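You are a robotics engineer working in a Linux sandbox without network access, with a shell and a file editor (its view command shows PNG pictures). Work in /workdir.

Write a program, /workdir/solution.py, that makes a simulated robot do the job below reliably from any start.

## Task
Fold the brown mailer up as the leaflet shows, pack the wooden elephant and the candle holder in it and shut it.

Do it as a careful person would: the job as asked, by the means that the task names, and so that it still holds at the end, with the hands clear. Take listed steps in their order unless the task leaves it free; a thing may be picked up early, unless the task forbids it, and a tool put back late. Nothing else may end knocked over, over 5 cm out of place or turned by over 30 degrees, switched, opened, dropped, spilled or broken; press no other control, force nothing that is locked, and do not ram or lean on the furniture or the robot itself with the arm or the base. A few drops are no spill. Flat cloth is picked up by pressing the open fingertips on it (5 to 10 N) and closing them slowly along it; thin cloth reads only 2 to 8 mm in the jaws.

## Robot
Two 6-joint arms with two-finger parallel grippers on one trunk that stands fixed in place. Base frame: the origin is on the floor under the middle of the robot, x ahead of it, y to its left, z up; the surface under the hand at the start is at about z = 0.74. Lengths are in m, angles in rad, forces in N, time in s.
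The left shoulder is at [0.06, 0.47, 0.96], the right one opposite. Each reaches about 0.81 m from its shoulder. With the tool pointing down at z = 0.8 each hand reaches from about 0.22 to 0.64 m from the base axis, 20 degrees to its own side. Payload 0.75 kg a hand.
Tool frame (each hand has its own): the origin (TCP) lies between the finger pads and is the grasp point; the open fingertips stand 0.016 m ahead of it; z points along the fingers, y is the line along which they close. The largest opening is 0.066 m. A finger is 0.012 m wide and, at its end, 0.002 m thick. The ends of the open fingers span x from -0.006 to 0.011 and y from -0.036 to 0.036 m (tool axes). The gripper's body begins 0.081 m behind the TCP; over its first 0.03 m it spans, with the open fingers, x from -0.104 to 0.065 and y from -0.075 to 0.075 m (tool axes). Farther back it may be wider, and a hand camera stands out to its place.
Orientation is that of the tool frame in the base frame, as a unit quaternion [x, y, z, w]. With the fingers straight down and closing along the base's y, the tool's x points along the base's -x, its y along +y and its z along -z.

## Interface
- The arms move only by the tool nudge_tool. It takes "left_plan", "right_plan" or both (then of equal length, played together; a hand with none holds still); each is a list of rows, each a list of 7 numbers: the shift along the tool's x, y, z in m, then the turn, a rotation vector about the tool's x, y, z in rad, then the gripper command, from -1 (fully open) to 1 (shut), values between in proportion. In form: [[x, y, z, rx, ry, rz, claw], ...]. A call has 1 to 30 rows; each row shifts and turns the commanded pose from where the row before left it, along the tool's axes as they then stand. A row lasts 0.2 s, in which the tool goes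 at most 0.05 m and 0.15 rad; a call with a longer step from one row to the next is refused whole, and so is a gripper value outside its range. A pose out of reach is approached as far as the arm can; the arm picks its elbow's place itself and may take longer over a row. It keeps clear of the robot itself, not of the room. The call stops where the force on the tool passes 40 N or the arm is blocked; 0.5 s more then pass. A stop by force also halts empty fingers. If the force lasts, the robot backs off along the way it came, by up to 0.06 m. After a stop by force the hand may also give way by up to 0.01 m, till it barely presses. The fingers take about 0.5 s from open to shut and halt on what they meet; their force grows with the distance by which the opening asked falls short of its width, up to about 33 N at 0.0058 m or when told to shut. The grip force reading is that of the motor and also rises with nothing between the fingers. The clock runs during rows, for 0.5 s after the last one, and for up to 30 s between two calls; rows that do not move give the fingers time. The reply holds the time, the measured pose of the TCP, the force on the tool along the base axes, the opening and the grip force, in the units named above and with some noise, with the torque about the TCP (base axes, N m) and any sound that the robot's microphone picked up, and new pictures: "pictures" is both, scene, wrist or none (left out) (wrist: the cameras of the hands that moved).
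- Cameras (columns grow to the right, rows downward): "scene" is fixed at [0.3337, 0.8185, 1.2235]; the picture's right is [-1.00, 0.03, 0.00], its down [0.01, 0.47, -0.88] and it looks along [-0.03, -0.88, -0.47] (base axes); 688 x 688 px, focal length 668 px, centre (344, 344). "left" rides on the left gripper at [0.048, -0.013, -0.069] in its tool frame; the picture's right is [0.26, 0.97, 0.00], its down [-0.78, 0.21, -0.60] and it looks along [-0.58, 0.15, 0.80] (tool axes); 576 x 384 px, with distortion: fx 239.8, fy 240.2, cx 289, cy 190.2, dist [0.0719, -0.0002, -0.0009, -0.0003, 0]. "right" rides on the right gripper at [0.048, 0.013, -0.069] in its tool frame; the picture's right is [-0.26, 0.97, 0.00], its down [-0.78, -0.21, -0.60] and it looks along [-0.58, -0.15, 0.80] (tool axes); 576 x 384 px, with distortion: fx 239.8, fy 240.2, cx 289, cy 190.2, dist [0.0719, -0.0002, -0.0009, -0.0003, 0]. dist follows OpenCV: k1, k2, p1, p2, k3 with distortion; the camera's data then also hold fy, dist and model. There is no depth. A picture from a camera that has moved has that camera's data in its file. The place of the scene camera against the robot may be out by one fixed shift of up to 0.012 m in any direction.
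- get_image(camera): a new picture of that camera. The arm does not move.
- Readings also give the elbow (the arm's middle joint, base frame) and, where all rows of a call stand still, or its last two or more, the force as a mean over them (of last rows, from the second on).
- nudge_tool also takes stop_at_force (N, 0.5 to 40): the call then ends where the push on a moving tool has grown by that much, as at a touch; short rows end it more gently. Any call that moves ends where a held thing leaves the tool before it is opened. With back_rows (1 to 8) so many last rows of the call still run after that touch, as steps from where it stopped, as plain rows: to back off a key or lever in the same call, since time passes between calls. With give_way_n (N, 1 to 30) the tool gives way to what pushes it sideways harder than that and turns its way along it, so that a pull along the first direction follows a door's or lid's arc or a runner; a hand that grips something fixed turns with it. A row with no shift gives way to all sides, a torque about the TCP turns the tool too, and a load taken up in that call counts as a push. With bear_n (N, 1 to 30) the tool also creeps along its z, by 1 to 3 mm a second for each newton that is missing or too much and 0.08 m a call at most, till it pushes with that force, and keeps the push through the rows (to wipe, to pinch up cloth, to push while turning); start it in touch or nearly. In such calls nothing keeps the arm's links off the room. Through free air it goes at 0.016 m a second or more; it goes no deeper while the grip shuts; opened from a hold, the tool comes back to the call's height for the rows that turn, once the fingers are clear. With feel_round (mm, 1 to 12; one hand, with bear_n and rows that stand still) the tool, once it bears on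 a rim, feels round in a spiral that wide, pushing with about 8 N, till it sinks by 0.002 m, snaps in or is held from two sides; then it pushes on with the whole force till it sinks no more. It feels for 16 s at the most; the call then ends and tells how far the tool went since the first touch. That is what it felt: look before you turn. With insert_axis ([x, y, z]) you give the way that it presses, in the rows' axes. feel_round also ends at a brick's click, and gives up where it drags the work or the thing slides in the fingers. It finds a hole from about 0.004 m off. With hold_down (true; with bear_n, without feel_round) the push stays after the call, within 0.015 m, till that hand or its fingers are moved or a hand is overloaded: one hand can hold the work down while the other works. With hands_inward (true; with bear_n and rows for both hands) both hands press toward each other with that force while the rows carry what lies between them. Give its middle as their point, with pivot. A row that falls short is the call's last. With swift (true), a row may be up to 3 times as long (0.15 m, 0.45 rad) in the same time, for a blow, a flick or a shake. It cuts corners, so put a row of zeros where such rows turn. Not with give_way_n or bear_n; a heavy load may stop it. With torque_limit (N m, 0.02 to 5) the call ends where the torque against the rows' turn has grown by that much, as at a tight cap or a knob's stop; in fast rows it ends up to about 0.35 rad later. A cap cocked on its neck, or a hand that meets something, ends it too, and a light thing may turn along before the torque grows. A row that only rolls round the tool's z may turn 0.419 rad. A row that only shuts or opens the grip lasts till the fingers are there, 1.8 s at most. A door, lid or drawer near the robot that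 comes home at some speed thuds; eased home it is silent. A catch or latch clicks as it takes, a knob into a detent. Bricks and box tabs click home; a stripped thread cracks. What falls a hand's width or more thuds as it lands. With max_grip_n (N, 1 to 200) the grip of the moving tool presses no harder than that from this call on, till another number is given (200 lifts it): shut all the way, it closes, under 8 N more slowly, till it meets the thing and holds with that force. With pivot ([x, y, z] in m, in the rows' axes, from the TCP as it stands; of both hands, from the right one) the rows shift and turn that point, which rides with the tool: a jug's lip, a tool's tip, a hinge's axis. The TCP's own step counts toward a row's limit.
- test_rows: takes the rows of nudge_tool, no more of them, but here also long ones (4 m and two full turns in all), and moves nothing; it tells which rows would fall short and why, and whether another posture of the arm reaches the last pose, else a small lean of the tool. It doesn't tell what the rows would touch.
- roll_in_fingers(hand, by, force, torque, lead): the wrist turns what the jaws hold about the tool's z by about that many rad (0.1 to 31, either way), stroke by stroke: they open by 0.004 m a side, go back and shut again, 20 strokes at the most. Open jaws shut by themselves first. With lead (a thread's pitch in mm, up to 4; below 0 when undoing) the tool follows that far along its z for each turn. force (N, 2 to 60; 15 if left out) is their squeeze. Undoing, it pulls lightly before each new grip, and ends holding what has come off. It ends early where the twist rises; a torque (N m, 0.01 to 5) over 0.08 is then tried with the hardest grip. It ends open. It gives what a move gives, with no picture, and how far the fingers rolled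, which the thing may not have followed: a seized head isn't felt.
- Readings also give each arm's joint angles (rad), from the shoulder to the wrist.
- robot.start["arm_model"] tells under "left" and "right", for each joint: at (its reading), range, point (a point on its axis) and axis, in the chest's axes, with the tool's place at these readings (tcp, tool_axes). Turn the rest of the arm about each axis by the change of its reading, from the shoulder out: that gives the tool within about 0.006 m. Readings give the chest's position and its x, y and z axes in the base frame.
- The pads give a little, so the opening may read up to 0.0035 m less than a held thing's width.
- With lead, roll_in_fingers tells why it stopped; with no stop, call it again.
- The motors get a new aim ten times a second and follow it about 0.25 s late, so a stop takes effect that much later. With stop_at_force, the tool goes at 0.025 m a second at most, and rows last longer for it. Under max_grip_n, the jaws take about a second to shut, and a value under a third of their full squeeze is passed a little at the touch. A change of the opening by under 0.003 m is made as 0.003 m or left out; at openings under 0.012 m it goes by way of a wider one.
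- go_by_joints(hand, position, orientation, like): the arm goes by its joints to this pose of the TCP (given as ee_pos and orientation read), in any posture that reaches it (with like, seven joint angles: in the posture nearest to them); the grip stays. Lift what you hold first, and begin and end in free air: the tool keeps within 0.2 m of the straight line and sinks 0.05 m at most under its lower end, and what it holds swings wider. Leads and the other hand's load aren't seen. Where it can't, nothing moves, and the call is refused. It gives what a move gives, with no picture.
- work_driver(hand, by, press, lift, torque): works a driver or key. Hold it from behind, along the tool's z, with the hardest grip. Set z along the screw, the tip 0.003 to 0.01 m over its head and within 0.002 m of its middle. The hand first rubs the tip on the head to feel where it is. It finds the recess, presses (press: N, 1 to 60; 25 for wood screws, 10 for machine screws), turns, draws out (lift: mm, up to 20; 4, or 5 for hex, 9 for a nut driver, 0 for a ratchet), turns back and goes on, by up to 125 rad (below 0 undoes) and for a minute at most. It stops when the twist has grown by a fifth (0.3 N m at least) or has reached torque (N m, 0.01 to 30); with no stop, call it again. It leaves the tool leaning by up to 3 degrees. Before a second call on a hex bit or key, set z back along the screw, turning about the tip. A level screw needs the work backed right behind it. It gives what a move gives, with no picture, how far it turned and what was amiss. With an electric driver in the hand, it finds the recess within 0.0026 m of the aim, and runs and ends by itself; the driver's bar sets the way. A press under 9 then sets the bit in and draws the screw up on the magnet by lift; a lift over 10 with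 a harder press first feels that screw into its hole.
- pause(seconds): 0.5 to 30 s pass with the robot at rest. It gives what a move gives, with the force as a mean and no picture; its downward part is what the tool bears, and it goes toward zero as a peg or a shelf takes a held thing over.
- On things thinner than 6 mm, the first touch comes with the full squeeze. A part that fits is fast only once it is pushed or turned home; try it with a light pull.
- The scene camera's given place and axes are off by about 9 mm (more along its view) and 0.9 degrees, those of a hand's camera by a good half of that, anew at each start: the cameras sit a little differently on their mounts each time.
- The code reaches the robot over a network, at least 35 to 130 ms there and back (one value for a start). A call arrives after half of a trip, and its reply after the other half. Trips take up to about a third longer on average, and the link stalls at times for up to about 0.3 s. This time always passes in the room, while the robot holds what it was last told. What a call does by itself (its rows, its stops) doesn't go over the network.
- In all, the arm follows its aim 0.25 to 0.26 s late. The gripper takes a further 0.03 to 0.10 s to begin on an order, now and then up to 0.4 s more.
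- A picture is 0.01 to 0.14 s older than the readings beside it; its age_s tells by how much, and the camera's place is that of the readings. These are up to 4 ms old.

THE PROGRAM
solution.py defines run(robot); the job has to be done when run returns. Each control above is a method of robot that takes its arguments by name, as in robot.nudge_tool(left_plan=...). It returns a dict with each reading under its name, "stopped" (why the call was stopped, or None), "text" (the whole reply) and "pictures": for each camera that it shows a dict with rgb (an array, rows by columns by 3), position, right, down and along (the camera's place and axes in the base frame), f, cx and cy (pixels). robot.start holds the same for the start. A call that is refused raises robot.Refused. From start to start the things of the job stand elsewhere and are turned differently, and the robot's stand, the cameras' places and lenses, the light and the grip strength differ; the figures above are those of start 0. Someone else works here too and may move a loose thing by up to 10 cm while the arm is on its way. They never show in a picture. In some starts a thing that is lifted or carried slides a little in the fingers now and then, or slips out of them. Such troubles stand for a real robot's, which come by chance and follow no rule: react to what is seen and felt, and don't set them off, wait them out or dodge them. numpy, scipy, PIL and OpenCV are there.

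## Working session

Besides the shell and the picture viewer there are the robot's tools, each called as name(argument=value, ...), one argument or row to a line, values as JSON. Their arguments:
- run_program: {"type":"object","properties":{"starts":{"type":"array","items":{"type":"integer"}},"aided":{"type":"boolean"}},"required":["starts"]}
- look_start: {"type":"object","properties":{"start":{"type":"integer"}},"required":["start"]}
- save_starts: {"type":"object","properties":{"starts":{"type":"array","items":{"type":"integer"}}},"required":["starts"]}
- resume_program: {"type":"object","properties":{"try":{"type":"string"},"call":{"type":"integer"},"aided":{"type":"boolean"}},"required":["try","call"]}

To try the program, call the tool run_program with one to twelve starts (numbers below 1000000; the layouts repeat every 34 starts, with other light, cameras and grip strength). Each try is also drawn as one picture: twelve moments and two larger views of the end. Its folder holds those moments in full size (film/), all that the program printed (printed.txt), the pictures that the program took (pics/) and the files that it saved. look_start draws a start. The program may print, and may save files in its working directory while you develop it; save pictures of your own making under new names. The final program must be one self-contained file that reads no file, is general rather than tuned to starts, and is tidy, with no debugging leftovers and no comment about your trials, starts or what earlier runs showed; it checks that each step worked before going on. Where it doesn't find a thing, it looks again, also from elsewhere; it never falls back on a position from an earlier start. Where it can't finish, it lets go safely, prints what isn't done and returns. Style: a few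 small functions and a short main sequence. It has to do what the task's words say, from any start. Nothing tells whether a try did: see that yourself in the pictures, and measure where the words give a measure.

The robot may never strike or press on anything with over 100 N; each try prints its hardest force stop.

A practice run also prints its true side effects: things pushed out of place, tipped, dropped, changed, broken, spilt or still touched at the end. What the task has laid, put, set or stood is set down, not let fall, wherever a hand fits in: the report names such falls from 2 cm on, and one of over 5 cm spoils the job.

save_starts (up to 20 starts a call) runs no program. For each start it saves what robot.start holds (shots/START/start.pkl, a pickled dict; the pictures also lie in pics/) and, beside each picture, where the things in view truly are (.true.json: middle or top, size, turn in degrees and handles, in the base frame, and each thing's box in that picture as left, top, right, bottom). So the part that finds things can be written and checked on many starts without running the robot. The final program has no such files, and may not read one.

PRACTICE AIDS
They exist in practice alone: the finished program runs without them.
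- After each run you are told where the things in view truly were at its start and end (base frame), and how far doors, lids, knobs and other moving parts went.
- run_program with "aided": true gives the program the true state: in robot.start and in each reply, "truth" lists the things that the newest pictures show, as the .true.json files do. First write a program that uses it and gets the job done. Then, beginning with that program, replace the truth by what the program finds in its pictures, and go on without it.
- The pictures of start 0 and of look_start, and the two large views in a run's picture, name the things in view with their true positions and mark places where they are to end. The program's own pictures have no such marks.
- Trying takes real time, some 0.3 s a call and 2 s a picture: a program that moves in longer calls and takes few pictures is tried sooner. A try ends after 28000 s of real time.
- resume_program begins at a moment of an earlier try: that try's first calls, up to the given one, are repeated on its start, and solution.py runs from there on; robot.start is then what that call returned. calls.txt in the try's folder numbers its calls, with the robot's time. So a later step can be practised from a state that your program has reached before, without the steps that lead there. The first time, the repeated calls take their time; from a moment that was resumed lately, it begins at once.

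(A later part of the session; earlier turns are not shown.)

```bash
cd /workdir; cat src/d_steps.py
```

```text
# ---------------------------------------------------------------- holding the mailer

def down(force):
    return 0, 0, -force


def bear_down(g, sides, way, force):
    """Bring hands down along way(side, w, force), feel at what height the card stops them, and press on it there."""
    g.move({side: [way(side, w) for w in (50, 20, 10, 5, 2)] + [way(side, 0, 2), way(side, 0, 5)] for side in sides}, hold=3)
    met = {side: g.lag(side)[2] for side in sides}
    if max(met.values()) > 12:
        raise Blocked('something is in the way of the fingers')
    g.move({side: [way(side, met[side], force * t) for t in (0.5, 0.7, 0.85, 1)] for side in sides})
    return met


@contextmanager
def pinned(g, side, u, v, R, force, gap=0, slant=0, height=3):
    """Keep the card pressed to the table with the finger tips, which come in at a slant if need be."""
    def way(_, w, force=0):
        return g.way(side, (u, v + slant * max(0, w - 8) / 77, height + w), R, gap, push=down(force))

    g.travel(side, way(side, 85))
    met = bear_down(g, [side], way, force)[side]
    yield
    g.go(side, *[way(side, w) for w in (met, met + 8, 30, 85)])
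    g.park(side)


def slide(g, x, u_left, u_right, v, tilt):
    """Drag the blank, under both hands, until it lies square at x before the robot."""
    def ways(w, force=0):
        return [g.way(side, (u, v, w), rz(-side * g.box[2]) @ lean(-90, tilt), push=down(force))
                for side, u in zip(NAME, (u_left, u_right))]

    def pulling(way, before):
        run = way.p - before.p
        return way._replace(push=way.push + 6 * run / max(0.002, np.linalg.norm(run)))

    def move(*steps):
        g.move(dict(zip(NAME, zip(*steps))))

    for side, way in zip(NAME, ways(90)):
        g.travel(side, way)
    move(ways(20), ways(8), ways(3), ways(3, 10), ways(3, 10))
    start, run, steps = g.box, np.array([x, 0, 0]) - g.box, [ways(3, 10)]
    count = int(np.ceil(max(np.linalg.norm(run[:2]) / 0.008, abs(run[2]) / 0.05)))
    for t in np.arange(1, count + 1) / count:
        g.box = start + run * t
        steps.append(list(map(pulling, ways(3, 10), steps[-1])))
    move(*steps)
    move(ways(3, 4), ways(3), ways(9), ways(90))
    g.park(LEFT, RIGHT)


def slide_flat(g, x):
    """Slide the flat blank by spots that are clear of the robot's platform and within reach, as far as they stay so."""
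    def u_at(side, ahead):
        return (1000 * (ahead - g.box[0]) + 118 * side * np.sin(g.box[2])) / np.cos(g.box[2])

    us = [min(np.clip(u_at(side, 0.3), 40, 100), u_at(side, 0.41)) for side in NAME]
    slide(g, max(x, 0.275 - min(us) / 1000), *us, 118, 14)


def hold_front(g, side, v=60, w=30, to=None):
    """Take the front wall in one hand, stand it upright and press it on the table; then look where that left it."""
    def way(w, gap=0, u=-59, force=0):
        return g.way(side, (u, v, w), lean(-90, 8, 180), gap, push=down(force))

    if g.holder == side:
        return
    let_go(g)
    upright = g.fold[FRONT] > 80
    gap, u = (26, -59) if upright else (OPEN, -59 - 32 / np.tan(rad(g.fold[FRONT])))
    g.travel(side, way(110, gap, u))
    g.go(side, way(70, gap, u), way(w, gap, u))
    g.go(side, way(w, 0, -60), step=5, hold=5)
    g.holder, g.fold[FRONT] = side, 90
    if not 1 < g.opening(side) < 8:
        raise Blocked('the front wall is not in the fingers')
    if to is not None:
        g.box = np.array([to, 0, 0])
    g.go(side, way(w), way(w), way(w, force=10), step=10)
    look(g, {FRONT: 88})


def let_go(g):
    side = g.holder
    if side:
        held, latched = g.arm[side].way, g.fold[part(LEFT, OUTER)] > 80
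        gap, back = (23, 0) if latched else (OPEN, -13)
        ways = [((0, 0, 0), 0), ((back / 2, 0, 0), min(gap, 33)), ((back, 0, 0), gap), ((back, 0, 0), gap),
                ((back, 0, 0), gap), ((back, 0, 50), gap), ((-25, 0, 90), gap)]
        g.go(side, *[g.shifted(side, held, by, gap) for by, gap in ways])
        g.park(side)
        g.holder = 0
        look(g, {FRONT: 90 if latched else 53})


def withdraw(g):
    """Bring both hands out of whatever they are in, the working one first."""
    for side in sorted(NAME, key=lambda s: s == g.holder):
        if np.abs(g.arm[side].q[:3] - PARKED).max() > 0.06:
            way = g.arm[side].way._replace(push=np.zeros(3))
            opened = way._replace(gap=min(OPEN, max(way.gap, g.opening(side)) + 10))
            clear = opened._replace(p=way.p - 0.08 * way.R[:, 2])
            for ways in ((way, opened, opened, opened), (clear,), (clear._replace(p=clear.p + 0.04 * UP),)):
                with suppress(Blocked):
                    g.go(side, *ways, step=15, max_grip_n=200)
            with suppress(Blocked):
                g.park(side)
    g.holder = 0


# ---------------------------------------------------------------- front and back walls

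def prise(g, u, hinge, width, top, force):
    """Lift a flat flap on the left by its edge, with the pad of one finger, till it stays a little raised."""
    def way(r, w, push=(0, 0, 0)):
        return g.way(LEFT, (u, hinge + r, w), lean(-90, 8, -90), OPEN, 1, push)

    def arc(a):
        r = width - np.interp(a, [15, 50], [1, 3])
        along, across = np.array([0, cos(a), sin(a)]), np.array([0, -sin(a), cos(a)])
        return way(r * cos(a), r * sin(a), 1.5 * min(a / 25, 1) * across - force * np.interp(a, [20, 45], [1, 0.7]) * along)

    g.travel(LEFT, way(width + 15, 70))
    g.braced(LEFT, *[way(width + 10, w) for w in (20, 8, 0)], way(width + 6, -1, down(2)), way(width + 2, -1, down(2)),
             *[way(width - 1, -1, (0, -f, -3)) for f in (2, force / 2, force)])
    g.braced(LEFT, *map(arc, np.r_[np.arange(0, 24, 1.5), np.linspace(25, top, (top - 22) // 3)]))
    g.braced(LEFT, way(width + 12, width * sin(top)), way(width + 15, 80))
    g.park(LEFT)


def prise_wing(g):
    with pinned(g, RIGHT, 185, 50, lean(-90, 35), 15):
        prise(g, 190, 82, 51, 45, 10)


def prise_ear(g):
    with pinned(g, RIGHT, -18, 16, lean(-99, 11, 82), 17, slant=20):
        prise(g, -88, 90, 54, 50, 7)


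def under_lid(g, angle, v, tilt, lift=0, gap=OPEN):
    """The left hand astride the lid's edge, one finger behind it, with the back wall at that angle."""
    Q = ry(-rad(angle))
    return g.way(LEFT, [59, 0, 0] + Q @ [121, v, lift], Q @ lean(-90, tilt, -90), gap, 1)


def raise_back(g):
    """Slip a finger under the raised wing and the lid, and swing the back wall up by them."""
    def arc(v, *angles):
        return [under_lid(g, a, v, np.interp(a, [0, 10, 30, 50, 90], [60, 68, 88, 100, 110])) for a in angles]

    with pinned(g, RIGHT, -28, 40, lean(-180, 2), 17):
        g.travel(LEFT, under_lid(g, 0, 160, 60, 80), -1)
        entry = (160, 50), (150, 12), (148, 1), (135, 0), (120, 0), (105, 2)
        g.go(LEFT, *[under_lid(g, 0, v, 60, w) for v, w in entry], under_lid(g, 1, 92, 60, 1))
        g.go(LEFT, *arc(92, 3, 6, 10, 15, 20, 30, 40, 48, 35, 20, 12), *arc(70, 12, *range(20, 91, 10), 97))
        g.wait(5)
        g.go(LEFT, *arc(70, 85, 70, 55, 45), under_lid(g, 45, 210, 95))
        g.park(LEFT)


def crease_back(g):
    """Bend the back wall far over, so that it springs back to upright."""
    def way(a, v=66, off=4):
        r, heading, tilt, roll = (np.interp(a, [45, 90, 150], x) for x in
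                                  ((115, 95, 58), (-105, -128, -130), (80, 80, 45), (-22, 0, -35)))
        return g.way(LEFT, on_panel({BACK: a}, BACK, (59 + r, v, -off)), lean(heading, tilt, roll))

    start = g.fold[BACK]
    with pinned(g, RIGHT, -10, 155, lean(-90, 42), 22, OPEN):
        g.travel(LEFT, way(start, 190, 20), -1)
        g.go(LEFT, way(start, 66, 20), *map(way, np.arange(170, start, -10)[::-1]))
        g.wait(6)
        g.go(LEFT, *map(way, range(150, 74, -15)), way(75, 190))
        g.park(LEFT)


def raise_front(g):
    """Lift the front wall a little by its raised ear, then get a finger under it and swing it up."""
    def by_ear(a, v, w, gap=44):
        Q = ry(rad(a))
        return g.way(LEFT, [-59, 0, 1.5] + Q @ [-38, v, w], Q @ lean(-90, 47, -90) @ ry(rad(-0.3 * a)), gap, 1)

    def under(a, v=78, lift=0):
        R = lean(*(np.interp(a, [10, 60], x) for x in ((-90, -63), (57, 60), (-90, -71))))
        return g.way(LEFT, (-59 - 46 * cos(a) - 6 * sin(a), v, 1 + 46 * sin(a) + lift), R, OPEN, 1)

    with pinned(g, RIGHT, -18, 16, lean(-99, 11, 82), 17, slant=20):
        g.travel(LEFT, by_ear(0, 170, 70), -1)
        if g.fold[FRONT] < 12:
            g.go(LEFT, by_ear(0, 165, 12), by_ear(0, 155, 1), by_ear(0, 125, 1), by_ear(0, 110, 5))
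            g.go(LEFT, *[by_ear(0, 101, 9, gap) for gap in (44, 36, 28, 20, 12, 4, 0)], hold=3)
            g.go(LEFT, *[by_ear(a, 101, 9, 0) for a in range(4, 41, 4)])
            g.wait(2)
            g.go(LEFT, *[by_ear(a, 101, 9, 0) for a in (35, 28, 22)], by_ear(20, 103, 6, 20), by_ear(20, 150, 35, 30))
        g.go(LEFT, under(0, 165, 20), *[under(0, v, 2) for v in (150, 105, 90, 78)])
        g.go(LEFT, *map(under, (10, 18, *range(25, 106, 10))))
        g.wait(4)
        g.go(LEFT, *map(under, (90, 70, 55, 45)), under(45, 170, 30))
        g.park(LEFT)


# ---------------------------------------------------------------- ears and side walls

def fold_ear(g, side, wall):
    """Bend an ear far in with the shut fingers, so that it springs back to square."""
    hold_front(g, -side)
    if wall == BACK:
        kind, u, bend, top, sweep, give = BACK_EAR, 87, -1, 165, (-45, 158), 15
        stance = (-112, -60), (45, 55), (150, 91)
    else:
        kind, u, bend, top, sweep, give = FRONT_EAR, -81, 1, 145, (-18, 158), 0
        stance = (-68, -103), (50, 51), (-27, -119)
    ear = part(LEFT, kind)

    def way(a, r=38):
        fold = {wall: g.fold[wall] - np.interp(a, [95, 150], [0, give]), ear: a}
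        return g.way(side, on_panel(fold, ear, (u, 90 + r, -4)), lean(*(np.interp(a, sweep, x) for x in stance)))

    start = np.clip(g.fold[part(side, kind)], -26, 0) - 19
    g.travel(side, g.shifted(side, way(start, 80), (0, 0, 60)), bend)
    g.go(side, way(start, 50), way(start), *map(way, np.r_[0:101:10, np.linspace(110, top, 5)]))
    g.wait(5)
    g.go(side, *map(way, (140, 120, 100, 85, 70)), g.shifted(side, way(70), (0, 70, 60)))
    g.park(side)


def square_back(g):
    """Push the back wall upright again, and pinch the raised wing flat."""
    def way(a, v=72, lift=0, gap=OPEN):
        return under_lid(g, a, v, np.interp(a, [50, 90], [90, 112]), lift, gap)

    hold_front(g, RIGHT)
    start = g.fold[BACK]
    g.travel(LEFT, way(start, 190, -10), -1)
    g.go(LEFT, way(start, 72, -10), *map(way, np.linspace(start + 5, 96, 3)))
    g.go(LEFT, *[way(96, 86, -2, gap) for gap in (66, 50, 35, 20, 8, 0)], hold=8)
    g.go(LEFT, way(92, 86, -2, 20), way(88, 86, -2, 50), way(84, 86, -6), way(84, 210, -30))
    g.park(LEFT)


def beside(g, side, v, w, tilt, gap=OPEN, swing=0, u=-10, push=(0, 0, 0)):
    """The outer finger's tip at (v, w), the jaws across the side wall and swung aside from the lid."""
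    return g.way(side, (u, v, w), lean(-90, tilt, -90) @ ry(-rad(swing)), gap, 1, push)


def raise_side(g, side):
    """Lift the mailer to get a finger under the side strip, swing that up, and crease it at the wall's top."""
    def up(a):
        return beside(g, side, 93.3 + 102 * cos(a) + 2 * sin(a), 1 + 102 * sin(a), np.interp(a, [0, 50], [57, 70]))

    def over(a):
        return beside(g, side, 94 - 38 * sin(a), 66 + 38 * cos(a), np.interp(a, [0, 115], [70, 40]),
                      swing=np.interp(a, [40, 110], [0, 20]))

    hold_front(g, -side)
    held = g.arm[-side].way
    g.travel(side, beside(g, side, 250, 60, 57))
    g.go(-side, g.shifted(-side, held, (0, 0, 22)))
    g.go(side, *[beside(g, side, v, w, 57) for v, w in ((245, 14), (235, 5), (215, 4), (195, 4))])
    g.go(-side, g.shifted(-side, held, (0, 0, 0)), held, step=8)
    g.go(side, *map(up, (4, 8, 12, 20, 30, 45, 60, 70, 80, 90)))
    g.go(side, *map(over, (30, 50, 70, 85, 100)), step=8)
    g.wait(4)
    g.go(side, *[beside(g, side, *at) for at in ((70, 100, 60), (120, 110, 65), (185, 80, 70), (215, 90, 70))])
    g.park(side)


def roll_side(g, side):
    """Roll the inner wall over the ears between both fingers, pinch it home and draw its tabs into their slots."""
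    def jaws(outer, inner, u=7, swing=28, push=(0, 0, 0)):
        dv, dw = np.subtract(inner, outer)
        return beside(g, side, *outer, np.degrees(np.arctan2(dw, -dv)), min(OPEN, np.hypot(dv, dw)), swing, u, push)

    def on_ridge(w, force=0):
        return g.way(side, (0, 90, w), lean(-90, 68, -90), push=down(force), tip=(2, 9.5, -3))

    roll = (((97, 40), (75, 96)), ((97, 40), (60, 90)), ((97, 38), (50, 72)), ((97, 30), (43, 52)),
            ((96, 18), (44, 32)), ((96, 11), (52, 18)), ((96, 8), (60, 10)))
    hold_front(g, -side)
    g.travel(side, beside(g, side, 215, 90, 70))
    g.go(side, jaws((185, 40), (163, 96), -10, 0), jaws((160, 40), (138, 96), -10, 0))
    g.go(side, *[jaws(*tips, np.interp(i, [3, 6], [-10, 7]), np.interp(i, [1.4, 4.2], [0, 28]))
                 for i, tips in enumerate(roll)], step=10, turn=0.06)
    g.go(side, *[jaws((96, 10), (v, 10), push=(0, (v - 60) * 0.3, 0)) for v in (68, 74, 80)], step=5)
    pinch = jaws((95, 10), (84, 10))._replace(gap=0)
    g.go(side, pinch, hold=5)
    g.go(side, pinch, hold=5, max_grip_n=7)
    g.go(side, *[g.shifted(side, pinch, (0, 0, -d), push=down(2 * d)) for d in (1, 2, 3, 4)], hold=3)
    g.go(side, pinch._replace(gap=23), hold=3, max_grip_n=200)
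    g.go(side, g.shifted(side, pinch, (-35, 0, 72), 23), on_ridge(95), on_ridge(72))
    g.go(side, on_ridge(65, 5), on_ridge(65, 10), on_ridge(65, 15), hold=2)
    g.go(side, on_ridge(65), on_ridge(110))
    g.park(side)


# ---------------------------------------------------------------- the things to pack

def over_spot(spot, w, heading, gap):
    """The finger tips w over a place on the table, the jaws across the heading."""
    R = lean(heading, -10)
    return Way(np.r_[spot, TABLE + w / 1000] - R @ [0.002, 0, 0.016], R, gap, np.zeros(3))


def pick(g, thing, spot, axis):
    """Look at the thing from just above until it lies as last seen, and grip it; gives the hand, place and heading."""
    def along(near):
        return near + long * ((axis - near + 90) % 180 - 90)

    side, long = LEFT if spot[1] > 0 else RIGHT, thing.size[0] > thing.size[1]
    heading = along(-40 * side)
    g.travel(side, over_spot(spot, 90, heading, OPEN))
    for _ in range(5):
        heading = along(heading)
        g.go(side, over_spot(spot, 90, heading, OPEN), hold=2)
        seen = sight(shoot(g, side), thing)
        if seen is None:
            raise Blocked(f'the {thing.name} is gone')
        moved, (spot, axis) = np.linalg.norm(seen[0] - spot), seen
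        if moved < 0.004 and (not long or abs(sin(axis - heading)) < 0.12):
            break
    g.go(side, over_spot(spot, 20, heading, OPEN), over_spot(spot, 4, heading, OPEN))
    g.grip(side, 0, hold=5, max_grip_n=15)
    if not thing.grip[0] < g.opening(side) < thing.grip[1]:
        raise Blocked(f'the {thing.name} is not in the fingers')
    return side, spot, heading


def set_aside(g, thing, seen):
    """Carry the thing, just off the table, out of the way of the folding."""
    side, spot, heading = pick(g, thing, *seen)
    aside = np.array([0.31, 0.45 * side])
    g.go(side, over_spot(spot, 12, heading, 0), over_spot(aside, 12, heading, 0), over_spot(aside, 4, heading, 0), step=15)
    g.grip(side, OPEN, max_grip_n=200)
    g.go(side, over_spot(aside, 90, heading, OPEN))
    g.park(side)


def pack(g, thing):
    def way(u, w, gap=0):
        return g.way(side, (u, side * thing.berth, w), lean(-180, -10), gap)

    let_go(g)
    side, spot, heading = pick(g, thing, *search(g, thing))
    loose = g.opening(side) + 8
    g.go(side, over_spot(spot, 25, heading, 0))
    near = g.way(side, (-25, 200, 0), np.eye(3)).p[:2]
    turn = np.linspace(heading, np.degrees(g.box[2]) - 180 * side, 5)
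    g.go(side, *[over_spot(spot + (near - spot) * t, w, a, 0)
                 for t, w, a in zip((0.3, 0.6, 0.85, 1), (25, 25, 50, 85), turn[1:])])
    if g.opening(side) < 10:
        raise Blocked(f'the {thing.name} has slipped out')
    g.go(side, way(-10, 85), way(-5, 70), way(0, 20), way(0, 7))
    g.grip(side, loose, max_grip_n=200)
    g.go(side, way(-8, 60, loose), way(-25, 120, loose))
    g.park(side)


# ---------------------------------------------------------------- the lid

def fold_wing(g, side):
    """Push a wing in, low down where the lid does not give, and nip it against the lid."""
    def jaws(u, v, gap, push=(0, 0, 0)):
        return g.way(side, (u, v, 95), lean(-90, 78), gap, -1, push)

    def arc(a):
        u, force = 59 - 28 * sin(a) + 2.5 * cos(a), np.interp(a, [0, 20, 80, 110], [0, 4, 3, 0])
        return jaws(u, 82 + 28 * cos(a) + 2.5 * sin(a), np.interp(a, [30, 70], [0, 1]) * max(0, 72 - u),
                    (-force * cos(a), -force * sin(a), 0))

    hold_front(g, -side, 28, 20, 0.375)
    g.travel(side, jaws(78, 180, 0), -1)
    g.go(side, arc(-35), arc(0))
    g.braced(side, *map(arc, (10, 20, *range(30, 121, 15))), jaws(34, 54, 38), step=6)
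    g.go(side, jaws(47, 54, 14), step=3, hold=3)
    g.wait(5)
    g.go(side, jaws(34, 56, 36), jaws(32, 90, 38), jaws(32, 160, 38))
    g.park(side)


def fold_tuck(g):
    """Pinch the tuck flap and bend it. It is left short of square, so that it will press on the front wall."""
    def way(a, gap=0, back=0):
        Q, t = folded({BACK: 90, LID: g.fold[LID], TUCK: a})[TUCK]
        along = -np.array([cos(55), sin(55), 0])
        R = np.column_stack([np.cross(-UP, along), -UP, along])
        return g.way(LEFT, Q @ ([248.6, 45, 0] - along * back) + t, Q @ R, gap)

    hold_front(g, RIGHT, 28, 20, 0.375)
    start = g.fold[TUCK]
    g.travel(LEFT, way(start, 43, 70), -1)
    g.go(LEFT, way(start, 43, 20), way(start, 43))
    g.grip(LEFT, 0)
    g.go(LEFT, *map(way, np.linspace(start, 115, 10)[1:]))
    g.wait(2)
    g.go(LEFT, way(105), way(90), way(70), way(66, 26), way(66, 26), way(66, 26, 70))
    g.park(LEFT)


def reopen(g):
    """Swing a lid that has missed back up, from under its tuck flap."""
    def way(a, v=55, off=5):
        return g.way(LEFT, on_panel({**g.fold, LID: a}, TUCK, (260, v, off)), lean(-90, 75))

    start = g.fold[LID]
    with pinned(g, RIGHT, -20, 90, lean(-90, 55), 8, height=63):
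        g.travel(LEFT, way(start, 170, 12), -1)
        g.go(LEFT, way(start, 55, 12), *map(way, np.linspace(start, -28, 9)))
        g.wait(5)
        g.go(LEFT, way(-10), way(10), way(25), way(25, 170))
        g.park(LEFT)
    look(g, {LID: 10, TUCK: 55})


def shut(g):
    """Bring the lid down with one finger while the other holds the tuck flap in, then press it home."""
    def on_lid(lid, back, tilt, gap, force=0, shift=(0, 0, 0)):
        at = on_panel({BACK: 90, LID: lid}, LID, (234.6 - back, 15, -1.5)) + shift
        return g.way(LEFT, at, ry(-rad(tilt)) @ lean(-90, 30), gap, 1, down(force), (8.5, 0, 16))

    def astride(lid, tuck, back, ahead, force=5, spare=0, off=0):
        fold = {BACK: 90, LID: lid, TUCK: tuck}
        span = on_panel(fold, LID, (234.6 - back, 0, -1.5)) - on_panel(fold, TUCK, (234.6 + ahead, 0, -1.5))
        tilt, gap = np.degrees(np.arctan2(span[2], span[0])), np.linalg.norm(span)
        shift = span / gap * spare / 2 - ry(-rad(tilt)) @ lean(-90, 30)[:, 2] * off
        return on_lid(lid, back, tilt, min(OPEN, gap + spare), force, shift)

    let_go(g)
    if g.fold[LID] > 30 and g.fold[LID] + g.fold[TUCK] < 155:
        reopen(g)
    start = g.fold[LID]
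    if start < 55:
        path = [(15, 103, 32, 42), (30, 115, 42, 40), (45, 126, 44, 37), (55, 128, 44, 35, 4)]
        first = (start, 90, np.interp(start, [0, 30], [24, 42]), 42)
        g.travel(LEFT, astride(*first, 0, 16, 65), 1)
        g.go(LEFT, astride(*first, 0, 16, 40), astride(*first, 3, 16), astride(*first, 3))
        g.go(LEFT, *[astride(*at) for at in path if at[0] > start], step=8)
        g.go(LEFT, astride(64, 127, 44, 35, 4), astride(68, 122, 44, 28, 4), astride(72, 113, 44, 22, 4), step=4)
        g.go(LEFT, on_lid(74, 44, 11, 52, 4), on_lid(76, 44, 10, OPEN, 5), step=2)
    else:
        g.travel(LEFT, on_lid(start, 44, 10, OPEN, shift=70 * UP), 1)
        g.go(LEFT, on_lid(start, 44, 10, OPEN))
    g.go(LEFT, on_lid(82, 44, 10, OPEN, 8), on_lid(90, 44, 10, OPEN, 10), step=8)
    g.wait(6)
    g.go(LEFT, on_lid(90, 44, 10, OPEN), on_lid(90, 44, 10, OPEN, shift=70 * UP))
    g.park(LEFT)
    g.wait(3)


# ---------------------------------------------------------------- the job

def ensure(g, what, done, action, expected=None):
    """Do the action, and look whether the hinges have moved as expected, until it has worked."""
    for _ in range(4):
        if done():
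            return
        try:
            action()
        except Blocked as trouble:
            print(f'{what}: {trouble}')
            withdraw(g)
        look(g, expected)
    if not done():
        raise Unfinished(what)


def ensure_fold(g, what, action, least, expected):
    hinge = next(iter(expected))
    ensure(g, what, lambda: g.fold[hinge] >= least, action, expected)


def ensure_place(g, x, how, *spots):
    ensure(g, 'slide the blank into place', lambda: np.all(np.abs(g.box - [x, 0, 0]) < [0.009, 0.015, 0.08]),
           lambda: how(g, x, *spots))


def clear_table(g):
    def aside():
        seen[:] = search(g, thing)
        return abs(seen[0][1]) > 0.39

    seen = []
    for thing in THINGS:
        ensure(g, f'set the {thing.name} aside', aside, lambda: set_aside(g, thing, seen))


def raise_front_and_back(g):
    wing, ear = part(LEFT, WING), part(LEFT, FRONT_EAR)
    ensure_place(g, 0.255, slide_flat)
    ensure_fold(g, 'lift a wing', lambda: prise_wing(g), 12, {wing: 20})
    ensure_fold(g, 'raise the back wall', lambda: raise_back(g), 35, {BACK: 47, wing: 20})
    ensure_place(g, 0.315, slide, 35, 35, 120, 14)
    ensure_fold(g, 'crease the back wall', lambda: crease_back(g), 80,
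                {BACK: 88, part(LEFT, BACK_EAR): -22, part(RIGHT, BACK_EAR): -22})
    ensure_place(g, 0.378, slide, -5, -5, 190, 35)
    ensure_fold(g, 'lift an ear', lambda: prise_ear(g), 12, {ear: 22})
    ensure_fold(g, 'raise the front wall', lambda: raise_front(g), 42, {FRONT: 53, ear: 25})


def fold_ears(g):
    for side in RIGHT, LEFT:
        for wall, kind in (BACK, BACK_EAR), (FRONT, FRONT_EAR):
            ear = part(side, kind)
            ensure_fold(g, f'fold the {ear} in', lambda: fold_ear(g, side, wall), 78, {ear: 92, BACK: 70})
    ensure_fold(g, 'stand the back wall upright', lambda: square_back(g), 84, {BACK: 88, part(LEFT, WING): 0})


def fold_sides(g):
    for side in NAME:
        outer, top, inner, clicks = part(side, OUTER), part(side, TOP), part(side, INNER), g.clicks
        ensure_fold(g, f'raise the {outer}', lambda: raise_side(g, side), 35, {outer: 50, top: 55})
        ensure(g, f'latch the {inner}', lambda: g.clicks >= clicks + 2 and g.fold[outer] > 80,
               lambda: roll_side(g, side), {outer: 90, top: 87, inner: 93})
        g.locked.update({FRONT: 89.5, BACK: 89.5, outer: 89.5, top: 88, inner: 92, part(side, FRONT_EAR): 90, part(side, BACK_EAR): 90})
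        g.fold.update(g.locked)


def pack_things(g):
    for thing in THINGS:
        g.shots = []
        ensure(g, f'pack the {thing.name}', lambda: is_packed(g, thing), lambda: pack(g, thing))


def close_lid(g):
    ensure_fold(g, 'fold the right wing', lambda: fold_wing(g, RIGHT), 82, {part(RIGHT, WING): 90})
    ensure_fold(g, 'fold the tuck flap', lambda: fold_tuck(g), 50, {TUCK: 62, LID: 0})
    ensure_fold(g, 'fold the left wing', lambda: fold_wing(g, LEFT), 82, {part(LEFT, WING): 90})
    ensure_fold(g, 'shut the lid', lambda: shut(g), 84, {LID: 90, TUCK: 88})


def run(robot):
    g = Rig(robot)
    try:
        for stage in survey, clear_table, raise_front_and_back, fold_ears, fold_sides, pack_things, close_lid:
            stage(g)
        print('The mailer is folded, packed and shut.')
    except (Unfinished, Blocked) as trouble:
        withdraw(g)
        print(f'Not done: {trouble}, and all that follows it.')
```

```bash
cd /workdir; cat src/b_model.py src/c_vision.py
```

```text
# ---------------------------------------------------------------- the mailer's shape

Panel = namedtuple('Panel', 'parent hinge out outline')  # a point of its hinge, and the direction away from that
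FRONT, BACK, LID, TUCK = 'front wall', 'back wall', 'lid', 'tuck flap'
FRONT_EAR, BACK_EAR, OUTER, TOP, INNER, WING = 'front ear', 'back ear', 'outer wall', 'wall top', 'inner wall', 'lid wing'


def part(side, kind):
    return f'{NAME[side]} {kind}'


def cut_blank():
    """The panels of the flat blank, each after the one that it hangs on; outlines run clockwise."""
    def whole(half):
        return np.array(half + [(u, -v) for u, v in half[::-1]], float)

    panels = {'floor': Panel(None, None, None, whole([(-59, 93.3), (59, 93.3)])),
              FRONT: Panel('floor', (-59, 0), (-1, 0), whole([(-111, 0), (-113, 7), (-120, 11), (-120, 90), (-59, 90)])),
              BACK: Panel('floor', (59, 0), (1, 0), whole([(59, 90), (120, 90)])),
              LID: Panel(BACK, (120, 0), (1, 0), whole([(120, 82), (234.6, 82)])),
              TUCK: Panel(LID, (234.6, 0), (1, 0), whole([(234.6, 77), (266, 77), (281.5, 72.5), (288, 62), (290, 52)]))}
    ear = [(62, 90), (62, 144), (101, 144), (116, 120), (118.5, 90)]
    wing = [(122.5, 82), (122.5, 86), (128.5, 100), (141, 114), (156, 126), (170, 133), (210, 133), (228, 82)]
    for side in NAME:
        for kind, parent, outline in (
                (FRONT_EAR, FRONT, [(-u, v) for u, v in ear[::-1]]), (BACK_EAR, BACK, ear), (WING, LID, wing),
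                (OUTER, 'floor', [(-60, 93.3), (-60, 154.3), (60, 154.3), (60, 93.3)]),
                (TOP, part(side, OUTER), [(-58, 154.3), (-58, 161.1), (58, 161.1), (58, 154.3)]),
                (INNER, part(side, TOP), [(-57, 161.1), (-53, 220.5), (53, 220.5), (57, 161.1)])):
            outline = np.array(outline[::side], float) * [1, side]
            panels[part(side, kind)] = Panel(parent, (0, outline[0, 1]), (0, side), outline)
    return panels


PANELS = cut_blank()


def folded(fold):
    """For each panel, the turn and shift that take it from the flat blank's middle plane to its place."""
    places = {'floor': (np.eye(3), 1.5 * UP)}
    for name, panel in list(PANELS.items())[1:]:
        R, t = places[panel.parent]
        hinge = np.array([*panel.hinge, 0.])
        Q = turn_by(np.array([panel.out[1], -panel.out[0], 0]) * rad(fold.get(name, 0)))
        places[name] = R @ Q, t + R @ (hinge - Q @ hinge)
    return places


def on_panel(fold, name, point):
    R, t = folded(fold)[name]
    return R @ point + t


# ---------------------------------------------------------------- pictures

class Shot:
    """A picture in which card is told from the table by its redness, with its camera's place and axes."""

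    def __init__(self, g, side):
        arm, lens = g.arm[side], g.reply['pictures'][NAME[side]]
        p, R = arm.read_pose(g.reply)
        axes = Rotation.from_matrix(np.column_stack([lens[k] for k in ('right', 'down', 'along')])).as_matrix()
        self.side, self.q, self.eye = side, arm.read_joints(g.reply), (R.T @ (lens['position'] - p), R.T @ axes)
        self.K = np.array([[lens['f'], 0, lens['cx'] - 0.5], [0, lens.get('fy', lens['f']), lens['cy'] - 0.5], [0, 0, 1]])
        self.mount_on(arm.errors())
        self.read(cv2.undistort(lens['rgb'], self.K, np.array(lens.get('dist', np.zeros(5)), float)))

    def mount_on(self, errors):
        offset, seat, mount = errors.reshape(3, 6)
        p, R = true_pose(self.side, self.q + offset, seat)
        self.C, self.R = p + R @ (self.eye[0] + mount[:3]), R @ turn_by(mount[3:]) @ self.eye[1]

    def read(self, rgb):
        log = np.log(cv2.GaussianBlur(rgb.astype('f4'), (0, 0), 0.8) + 4)
        pixels = np.dstack(np.mgrid[:rgb.shape[0], :rgb.shape[1]][::-1])
        x, y = np.moveaxis(self.cast(pixels, 0), 2, 0)
        self.on_table = (x > 0.1) & (x < 0.7) & (abs(y) < 0.7)
        middle = self.on_table & (x > 0.2) & (x < 0.52)
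        middle = middle if middle.sum() > 2000 else np.ones_like(middle)
        self.light = log[..., 1] - np.percentile(log[..., 1][middle], 90)
        red = log[..., 0] - log[..., 1]
        counts, levels = np.histogram(red[middle & (self.light > -0.6) & (rgb[..., 0] < 240)], 100, (-0.15, 0.35))
        counts = np.sqrt(np.convolve(counts, np.hanning(9), 'same'))
        self.red = red - levels[np.argmax(counts[:-14] + 0.75 * counts[14:])]
        self.teal = log[..., 1:].min(2) - log[..., 0] > 0.15
        excess = self.red - np.clip(0.025 - 0.058 * self.light, 0.035, 0.085)  # the table, too, is redder in the card's shade
        known = (self.light > np.where(excess > 0, -1.6, -0.85)) & ~self.teal
        known = cv2.morphologyEx(known.astype('u1'), cv2.MORPH_OPEN, np.ones((3, 3)))
        known = cv2.morphologyEx(known, cv2.MORPH_CLOSE, np.ones((5, 5)))
        self.known = cv2.erode(known, np.ones((5, 5)), borderValue=0)
        self.card = np.clip(excess / 0.025, -1, 1) * self.known
        self.small = cv2.resize(self.card.astype('f4'), None, fx=0.5, fy=0.5, interpolation=cv2.INTER_AREA)

    def project(self, points):
        seen = (points - self.C) @ self.R @ self.K.T
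        return seen[..., :2] / np.maximum(seen[..., 2:], 0.02)

    def cast(self, pixels, height):
        """Where the rays of these pixels come down to that height (mm) over the table."""
        rays = (pixels - self.K[:2, 2]) / self.K.diagonal()[:2] @ self.R.T[:2] + self.R[:, 2]
        return self.C[:2] + rays[..., :2] * (TABLE + height / 1000 - self.C[2]) / np.minimum(rays[..., 2:], -1e-3)


def sample(image, pixels):
    return map_coordinates(image, [pixels[..., 1], pixels[..., 0]], order=1, output=float)


def shoot(g, side):
    g.wait(0.5)
    g.call('get_image', camera=NAME[side])
    return Shot(g, side)


def shoot_from(g, side, *views):
    """Pictures of a hand's camera from these places (x, y, height in mm), with the tool's heading and tilt."""
    shots = []
    for x, y, height, heading, tilt in views:
        R = lean(heading * side, tilt)
        way = Way(np.array([x, y * side, height]) / 1000 + TABLE * UP + R @ [-0.048, 0, 0.069], R, OPEN, None)
        if shots:
            g.jump(side, g.arm[side].posture(way, 1))
        else:
            g.travel(side, way, 1)
        shots.append(shoot(g, side))
    g.park(side)
    return shots


# ---------------------------------------------------------------- fitting the mailer to pictures

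HINGES = list(PANELS)[1:]
MOST = {LID: 93, part(LEFT, OUTER): 93, part(RIGHT, OUTER): 93}  # where other panels stop them
ARM_ERRORS = np.array([25, 15, 15, 40, 40, 40, 6, 6, 6, 15, 15, 0, 4, 4, 4, 7, 7, 7]) / 1000  # their likely sizes
SHOT_ERRORS = np.array([0.6, 0.6, 0.6, 2, 2, 2]) / 1000


def trace_rims():
    """Points along every panel's outline with their outward normals, and the half planes of each panel's hull."""
    rims, hulls = [], np.tile([0, 0, -1e3], (len(PANELS), 12, 1))
    for i, panel in enumerate(PANELS.values()):
        for a, b in zip(panel.outline, np.roll(panel.outline, -1, 0)):
            length = np.linalg.norm(b - a)
            d = (b - a) / max(length, 1e-6)
            rims += [(*(a + d * t), -d[1], d[0], i) for t in np.arange(3, length - 2, 4)]
        planes = np.unique(ConvexHull(panel.outline).equations, axis=0)
        hulls[i, :len(planes)] = planes
    rims = np.array(rims)
    return np.c_[rims[:, :2], 0 * rims[:, 0]], np.c_[rims[:, 2:4], 0 * rims[:, 0]], rims[:, 4].astype(int), hulls


RIM, RIM_OUT, RIM_PANEL, HULLS = trace_rims()


def posed(box, places):
    """The axes and the origin of each panel in the base frame."""
    R, t = (np.array(x) for x in zip(*places.values()))
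    return rz(box[2]) @ R, t @ rz(box[2]).T / 1000 + [box[0], box[1], TABLE]


def carried(pose, panel, points):
    return np.einsum('nij,nj->ni', pose[0][panel], points) / 1000 + pose[1][panel]


def edges(shot, pose, chosen=slice(None)):
    """The rim points that show: panel, place on it, pixel, outward direction there, and whether card lies behind."""
    R, t = pose
    panel, rim, out = RIM_PANEL[chosen], RIM[chosen], RIM_OUT[chosen]
    eye = np.einsum('pji,pj->pi', R, shot.C - t) * 1000
    across = np.cross(np.cross(UP, out), eye[panel] - rim)
    across *= (np.sign((across * out).sum(1)) / (np.linalg.norm(across, axis=1) + 1e-9))[:, None]
    rim = rim + 1.5 * np.sign(across[:, 2:]) * UP
    beyond = carried(pose, panel, rim + 2.5 * across)
    rays = (beyond - shot.C) @ R * 1000
    share = -eye[:, 2:] / (rays[..., 2] + 1e-9)
    hits = eye[:, None, :2] + share[..., None] * rays[..., :2]
    hit = ((hits @ HULLS[..., :2].transpose(0, 2, 1) + HULLS[:, None, :, 2]).max(2) < 1) & (share > 0)
    depth = np.where(hit, (share - 1) * np.linalg.norm(rays[0], axis=1), np.inf).min(0)
    pixel = shot.project(carried(pose, panel, rim))
    normal = shot.project(beyond) - pixel
    normal /= np.linalg.norm(normal, axis=1, keepdims=True) + 1e-9
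    shows = (depth > 10) & (sample(shot.known, pixel) > 0.5) & ((beyond - shot.C) @ shot.R[:, 2] > 0.03)
    return panel[shows], rim[shows], pixel[shows], normal[shows], np.isfinite(depth[shows])


def edge_strength(shot, pixel, normal, inner, steps):
    """How much each step (pixels) outward from each point looks like the card's edge, from 0 to about 1."""
    def profile(image, shift):
        return sample(image, pixel[:, None] + (steps + shift)[:, None] * normal[:, None])

    shade = np.tanh(np.abs(profile(shot.light, -1) - profile(shot.light, 1)) / 0.25)
    colour = (profile(shot.card, -1.5) - profile(shot.card, 1.5)) / 2
    return np.where(inner[:, None], shade, colour) * (profile(shot.known, -2) * profile(shot.known, 2) > 0.9)


def cover(shots, pose):
    """Card pixels less table pixels within the mailer's outline."""
    corners = [np.c_[panel.outline, 0 * panel.outline[:, 0]] @ R.T / 1000 + t for panel, R, t in zip(PANELS.values(), *pose)]
    cuts, corners, total = np.cumsum([len(c) for c in corners])[:-1], np.vstack(corners), 0
    for shot in shots:
        mask = np.zeros(shot.small.shape, 'u1')
        for outline in np.split(((shot.project(corners) - 0.5) * 8).astype('i4'), cuts):
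            cv2.fillPoly(mask, [outline], 1, shift=4)
        total += 4 * cv2.sumElems(cv2.copyTo(shot.small, mask))[0]
    return total


def match(shots, box, fold):
    pose = posed(box, folded(fold))
    total = cover(shots, pose)
    for shot in shots:
        _, _, pixel, normal, inner = edges(shot, pose)
        total += 10 * (edge_strength(shot, pixel, normal, inner, np.arange(-2, 2.1)).max(1) - 0.4).sum()
    return total


def shift_to_fit(shots, box, fold, size):
    """Step the mailer's pose, in ever smaller steps from that size (m), to where it covers the most card."""
    places = folded(fold)
    best = cover(shots, posed(box, places))
    while size > 0.001:
        tries = box + np.vstack([np.eye(3), -np.eye(3)]) * size * [1, 1, 6]
        scores = [cover(shots, posed(b, places)) for b in tries]
        if max(scores) > best:
            box, best = tries[np.argmax(scores)], max(scores)
        else:
            size /= 2
    return box


def scan_table(shots, fold):
    """The mailer's pose, wherever it lies before the robot."""
    places = folded(fold)
    grid = np.mgrid[0.18:0.5:0.04, -0.24:0.25:0.04, -1:1.1:0.25].reshape(3, -1).T
    best = grid[np.argsort([cover(shots, posed(box, places)) for box in grid])[-5:]]
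    return max((shift_to_fit(shots, box, fold, 0.02) for box in best), key=lambda box: cover(shots, posed(box, places)))


def scan_hinges(shots, box, fold, hinges):
    """Swing each of these hinges in turn to where it matches best."""
    fold = dict(fold)
    for span, step in (170, 6), (12, 2):
        box = shift_to_fit(shots, box, fold, 0.004)
        for hinge in hinges:
            now = fold[hinge]
            tries = [a for a in now + np.arange(-span // step, span // step + 1) * step if -45 < a < MOST.get(hinge, 135)]
            fold[hinge] = max(tries, key=lambda a: match(shots, box, {**fold, hinge: a}) - abs(a - now))
    return box, fold


def edge_errors(shot, state, reach, free):
    """How far (pixels) the edges lie from where the state puts them, weights for that, and its change with the state."""
    def pose_at(z):
        shot.mount_on(z[-18:])
        return posed(z[:3], folded(dict(zip(HINGES, z[3:]))))

    panel, rim, pixel, normal, inner = edges(shot, pose_at(state))
    steps = np.arange(-reach, reach + 0.01, 0.25)
    strength = edge_strength(shot, pixel, normal, inner, steps)
    strength = np.maximum(strength - 0.8 * strength.max(1, keepdims=True), 0) * (strength > 0.35)
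    found = strength.any(1)
    strength *= np.abs(steps - steps[strength.argmax(1)][:, None]) < 3
    errors = strength @ steps / (strength.sum(1) + 1e-9)
    weights = found * np.where(inner, 0.1, 0.5) / (1 + (errors / max(1, reach / 3)) ** 2)
    slopes = np.zeros((len(pixel), len(state)))
    for i in np.flatnonzero(free):
        pose = pose_at(state + 1e-5 * np.eye(len(state))[i])
        slopes[:, i] = ((shot.project(carried(pose, panel, rim)) - pixel) * normal).sum(1) / 1e-5
    pose_at(state)
    return errors, weights, slopes, (found & (abs(errors) < 2))[~inner]


def fit_edges(g, shots, hinge_slack, arm_slack=0, reaches=(10, 8, 6, 4, 3, 3)):
    """Fit pose, hinges and, if they are given slack, the arms' errors to the edges; gives the share of edges found."""
    x = np.r_[g.box, [g.fold[h] for h in HINGES], g.arm[LEFT].errors(), g.arm[RIGHT].errors(), np.zeros(6 * len(shots))]
    slack = np.r_[0.03, 0.03, 0.2, hinge_slack, np.tile(arm_slack * ARM_ERRORS, 2), np.tile(SHOT_ERRORS, len(shots))]
    unit, shared = np.eye(len(x)), 3 + len(HINGES)
    likely = np.r_[x[:shared], np.zeros(len(x) - shared)]
    for reach in reaches:
        A, b, found = unit.copy(), np.divide(likely - x, slack, out=0 * x, where=slack > 0), []
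        for i, shot in enumerate(shots):
            own = np.vstack([unit[:shared], unit[shared + 18 * (shot.side == RIGHT):][:18]])
            own[-6:] += unit[shared + 36 + 6 * i:][:6]
            errors, weights, slopes, near = edge_errors(shot, own @ x, reach, own @ slack)
            J = slopes @ own * slack
            A, b = A + J.T * weights @ J, b + J.T * weights @ errors
            found += near.tolist()
        x += slack * np.linalg.solve(A, b)
    g.box, g.fold = x[:3], dict(zip(HINGES, x[3:shared]))
    if arm_slack:
        for side, errors in zip(NAME, x[shared:shared + 36].reshape(2, 18)):
            g.arm[side].recalibrate(errors)
    return sum(found) / max(len(found), 60)


def fit_mailer(g, shots, box, expected):
    """Find the mailer near that pose, whether or not the hinges have moved as expected."""
    expected = {hinge: angle for hinge, angle in expected.items() if hinge not in g.locked}
    folds = [g.fold, {**g.fold, **expected}][:1 + bool(expected)]
    g.box, g.fold = max((scan_hinges(shots, box, fold, expected) for fold in folds), key=lambda state: match(shots, *state))
    return fit_edges(g, shots, [10 if hinge in expected else 0 if hinge in g.locked else 1.5 for hinge in HINGES])


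def look(g, expected=None):
    """Update the mailer's pose and hinge angles from fresh pictures, and take more where they don't agree with it."""
    free, x = [side for side in NAME if side != g.holder], np.clip(1000 * g.box[0] + 15, 300, 390)
    beside, before = (x, 195, 290, -92, 3), (250, 150, 320, -48, 3)
    high, low = (300, 240, 400, -75, 8), (x - 30, 260, 170, -85, 22)
    box, fold, expected, g.shots = g.box, g.fold, expected or {}, []
    first = (beside, low) if expected.get(LID, 0) > 80 else (beside, before)[:3 - len(free)]
    for views in first, (high, before):
        for side in free:
            g.shots += shoot_from(g, side, *views)
        for start in lambda: box, lambda: scan_table(g.shots[-3:], {**fold, **expected}):
            g.fold = fold
            if fit_mailer(g, g.shots, start(), expected) > 0.6:
                return
        expected = {**fold, **expected}
    raise Unfinished('find the mailer')


def survey(g):
    """Find the flat blank, and learn from its outline how far each hand truly is from where it is read."""
    views = ((330, 110, 300, -95, 8), (330, 200, 290, -92, 3), (250, 150, 320, -48, 3), (290, 80, 230, -10, -20),
             (270, 60, 190, -50, -15), (300, 200, 170, -90, 30), (380, 60, 220, -130, 0), (290, 20, 170, -55, 10),
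             (380, 170, 190, -125, 30), (290, 190, 190, -55, 32))
    g.park(LEFT, RIGHT)
    for _ in range(3):
        shots = shoot_from(g, LEFT, *views) + shoot_from(g, RIGHT, *views)
        g.box = shift_to_fit(shots, scan_table(shots[:2] + shots[len(views):][:2], g.fold), g.fold, 0.01)
        if fit_edges(g, shots, np.zeros(len(HINGES)), 1, (30, 25, 20, 15, 10, 6, 4, 3, 3)) > 0.75:
            return
        for arm in g.arm.values():
            arm.recalibrate(np.zeros(18))
    raise Unfinished('find the flat mailer')


# ---------------------------------------------------------------- finding the things to pack

# Size and width in the jaws (mm), the turn from the outline's main axis to the body's, and the place (v) in the mailer.
Thing = namedtuple('Thing', 'name size grip skew berth')
HOLDER = Thing('candle holder', (53, 53, 20), (45, 58), 0, -29)
ELEPHANT = Thing('wooden elephant', (86, 52, 17), (18, 56), 12, 35)
THINGS = HOLDER, ELEPHANT


def sight(shot, thing, least=0.5):
    """The thing's middle and heading, if at least that share of it shows, by its colour, over the table."""
    colour = shot.teal & (shot.light > -2.2) if thing is HOLDER else (shot.red > 0.27) & (shot.light + shot.red > -1)
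    mask = cv2.morphologyEx((colour & shot.on_table).astype('u1'), cv2.MORPH_OPEN, np.ones((2, 2)), anchor=(0, 0))
    count, labels = cv2.connectedComponents(cv2.dilate(mask, np.ones((7, 7))))
    sizes = np.bincount(labels[mask > 0], minlength=count)
    if sizes.max() < 40:
        return None
    points = shot.cast(np.argwhere((labels == sizes.argmax()) & colour)[:, ::-1], thing.size[2] / 2)
    longest = np.linalg.eigh(np.cov(points.T))[1][:, 1]
    heading = np.degrees(np.arctan2(longest[1], longest[0])) + thing.skew
    axes = rz(rad(heading))[:2, :2]
    low, high = (points @ axes).min(0), (points @ axes).max(0)
    if not least < np.prod((high - low) * 1000 / thing.size[:2]) < 2.2:
        return None
    return axes @ (low + high) / 2, heading


def search(g, thing):
    """Look over the table, beginning on the side where the thing belongs, until it shows."""
    first = np.sign(thing.berth)
    for view in (340, 470, 380, -90, -12), (340, 220, 380, -90, -8), (380, 330, 380, 0, -28), (280, 100, 380, -30, -10):
        for side in first, -first:
            seen = side != g.holder and sight(shoot_from(g, side, view)[0], thing)
            if seen:
                return seen
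    raise Unfinished(f'find the {thing.name}')


def is_packed(g, thing):
    sights = [seen[0] for seen in (sight(shot, thing, 0.2) for shot in g.shots) if seen]
    return any(np.all(np.abs((spot - g.box[:2]) @ rz(g.box[2])[:2, :2]) < [0.05, 0.075]) for spot in sights)
```

```bash
cd /workdir; ls; ls dev; cat dev/mk.sh; cat dev/e4.py; cat dev/dry2.py; cat dev/os.sh; ls -d */ | head -50
```

```text
dev
pics
runs
shots
solution.py
src
src_070
start0
tab.py
at.sh
base.py
bench.py
cal.pkl
calib.py
check.py
core.py
crop.py
data.py
design.py
dry.py
dry2.py
e1.py
e2.py
e3.py
e4.py
e5.py
errfit.py
evals.py
evalv.py
extra.txt
feat.py
forces.py
geo.py
hook.py
kp.py
last.sh
lib0.py
masks.py
mk.sh
model.py
mont.py
o.sh
one.py
opt.py
os.sh
resid.py
resid2.py
resid3.py
resid4.py
resid5.py
steps.py
stops.py
templ.py
things.py
tr.py
truthlook.py
vis0.py
vislog.py
#!/bin/bash
# mk.sh [run call] : builds solution.py with dev hooks (dev/extra.py names the extra hook files); with run/call resumes dev/e4.py main
cd /workdir; cat src/a_rig.py src/b_model.py src/c_vision.py src/d_steps.py dev/hook.py $(cat dev/extra.txt) > solution.py
if [ -n "$1" ]; then python - >> solution.py <<P
import pickle,glob,base64
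L=pickle.load(open(sorted(glob.glob('runs/$1*'))[0]+'/log.pkl','rb'));print('STATE=%r'%base64.b64encode([r for r in L if r['n']==$2][-1]['state']).decode())
P
cat dev/e4.py >> solution.py; else echo STATE=None >> solution.py; fi
_play=Rig.play
def play(g,aims,**o):
    n=len(next(iter(aims.values())))
    if n<20: return _play(g,aims,**o)
    for i in range(0,n,3):
        _play(g,{s:a[i:i+3] for s,a in aims.items()},**o);T=truth(g.reply);t=T.get('brown mailer');say(i,t and (np.round(t['centre'],3),t['yaw']+90),[round(T[k]['now']) for k in('back wall','lid','tuck flap','left lid wing') if k in T],np.round(g.reply['left_ee_pos'],3),np.round(g.reply['left_wrist_force']),np.round(g.reply['right_wrist_force']))
Rig.play=play
def main(g): crease_back(g)
# kinematic dry run over layouts: reach, joint limits, platform, hands
import sys,os,pickle,json,glob,numpy as np
from scipy.spatial import cKDTree
os.chdir('/workdir');exec(''.join(open(f'src/{f}.py').read() for f in('a_rig','b_model','c_vision','d_steps')))
_c=open('dev/check.py').read();fk=lambda h,q,full=False:chain(h,q);SIDE={1:1,-1:-1};unit=lambda v:v/np.linalg.norm(v);exec(_c[:_c.index('def paneldist')])
class Fake:
    Refused=KeyboardInterrupt
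    def __init__(s,n): s.start=pickle.load(open(f'shots/{n}/start.pkl','rb'))
def call(g,tool,**kw):
    g.n+=1;r=dict(stopped=None,text='',pictures={})
    for s,a in g.arm.items():
        p,R=tool_pose(s,a.q);r.update({a.name+'_ee_pos':p,a.name+'_orientation':Rotation.from_matrix(R).as_quat(),a.name+'_joint angles':np.insert(a.q,2,0),a.name+'_grip_width':max(a.gap,g.held)/1000})
    g.reply=r;return ''
Rig.call=call
worst={}
def check(g,s,q,gap,other):
    f=sys._getframe(1);names=[]
    while f: names.append((f.f_code.co_name,f.f_lineno));f=f.f_back
    tag=[n for n in names if n[0] not in('aims','move','go','braced','jump','park','travel','grip','<lambda>')][0]
    W=handpts(s,q,1-gap/33)
    def note(k,d,lim):
        if d<lim and d<worst.get((tag,NAME[s][0]+k),(99,))[0]: worst[tag,NAME[s][0]+k]=(round(d),g.layout)
    note('.limit',np.degrees(min((q-JOINT_RANGE[:,0]).min(),(JOINT_RANGE[:,1]-q).min())),7);note('.elbow',np.degrees(q[2]-ELBOW_BEND),20)
    for k,P in W.items(): note('.'+k+'/plat',np.hypot(np.maximum(P[:,0]-175,0),np.maximum(P[:,2]-830,0)).min(),12)
    if other is not None: note('.hands',cKDTree(np.vstack(list(W.values()))).query(np.vstack(list(handpts(-s,other.q,1-other.gap/33).values())),distance_upper_bound=30)[0].min(),20)
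_aims=Arm.aims;_jump=Rig.jump
def aims(a,way,count):
    r=_aims(a,way,count);check(G,a.side,a.q,way.gap,G.arm[-a.side] if FULL else None);return r
def jump(g,s,q,splits=3):
    q0=g.arm[s].q;_jump(g,s,q)
    for t in(.5,.75,1): check(g,s,q0+(q-q0)*t,g.arm[s].gap,g.arm[-s] if FULL else None)
Arm.aims=aims;Rig.jump=jump;shoot=lambda g,side=0:None
fit_mailer=lambda g,shots,box,w:1;fit_edges=lambda *a:1;scan_table=lambda *a:G.box;shift_to_fit=lambda *a:G.box
_search=search
def ensure(g,what,done,action,w=None):
    g.held=46 if 'aside' in what or 'pack' in what else 2
    if 'aside' in what: done()
    try: action()
    except Blocked as e:
        import traceback;print('layout',g.layout,what,e,[f'{f.name}:{f.lineno}' for f in traceback.extract_tb(e.__traceback__)][1:4]);g.park(1,-1)
    if 'aside' in what: g.things[what[8:-6]]=(np.array([.31,.45*np.sign(g.things[what[8:-6]][0][1])]),g.things[what[8:-6]][1])
    g.fold.update(w or {})
    g.held=0;look(g)
    if not FULL and 'slide' in what: raise StopIteration
search=lambda g,t:g.things[t.name];sight=lambda s,t:G.things[t.name]
for n in map(int,sys.argv[2:]):
    FULL=sys.argv[1]=='full';T={t['name']:t for f in glob.glob(f'shots/{n}/pics/*.true.json') for t in json.load(open(f))['things']}
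    G=g=Rig(Fake(n));g.n=0;g.layout=n;g.held=0;m=T['brown mailer'];g.box=np.array([*m['centre'][:2],rad(m['yaw']+90)]);g.things={t.name:(np.array(T[t.name]['centre'][:2]),T[t.name]['yaw']) for t in THINGS}
    try:
        if FULL: survey(g)
        else: g.park(1,-1)
        for st in clear_table,raise_front_and_back,fold_ears,fold_sides,pack_things,close_lid: st(g)
        print('calls',g.n);g.fold.update({LID:54,TUCK:57});look=lambda g,w:g.fold.update(w);shut(g);g.fold.update({LID:75,TUCK:95});shut(g);sight=lambda *a:None
        with suppress(Unfinished): _search(g,HOLDER)
    except StopIteration: pass
for k,v in worst.items(): print(*k[0],k[1],v)
#!/bin/bash
# os.sh n : compact out.txt of the last n runs
for d in $(ls -d /workdir/runs/* | tail -$1); do echo; echo "== $(basename $d)"; grep -v 'left the tool' $d/out.txt | sed 's/ look / /; s/  */ /g; s/ *$//' | cut -c1-170 | tr '\n' ';'; done
dev/
pics/
runs/
shots/
src/
src_070/
start0/
```

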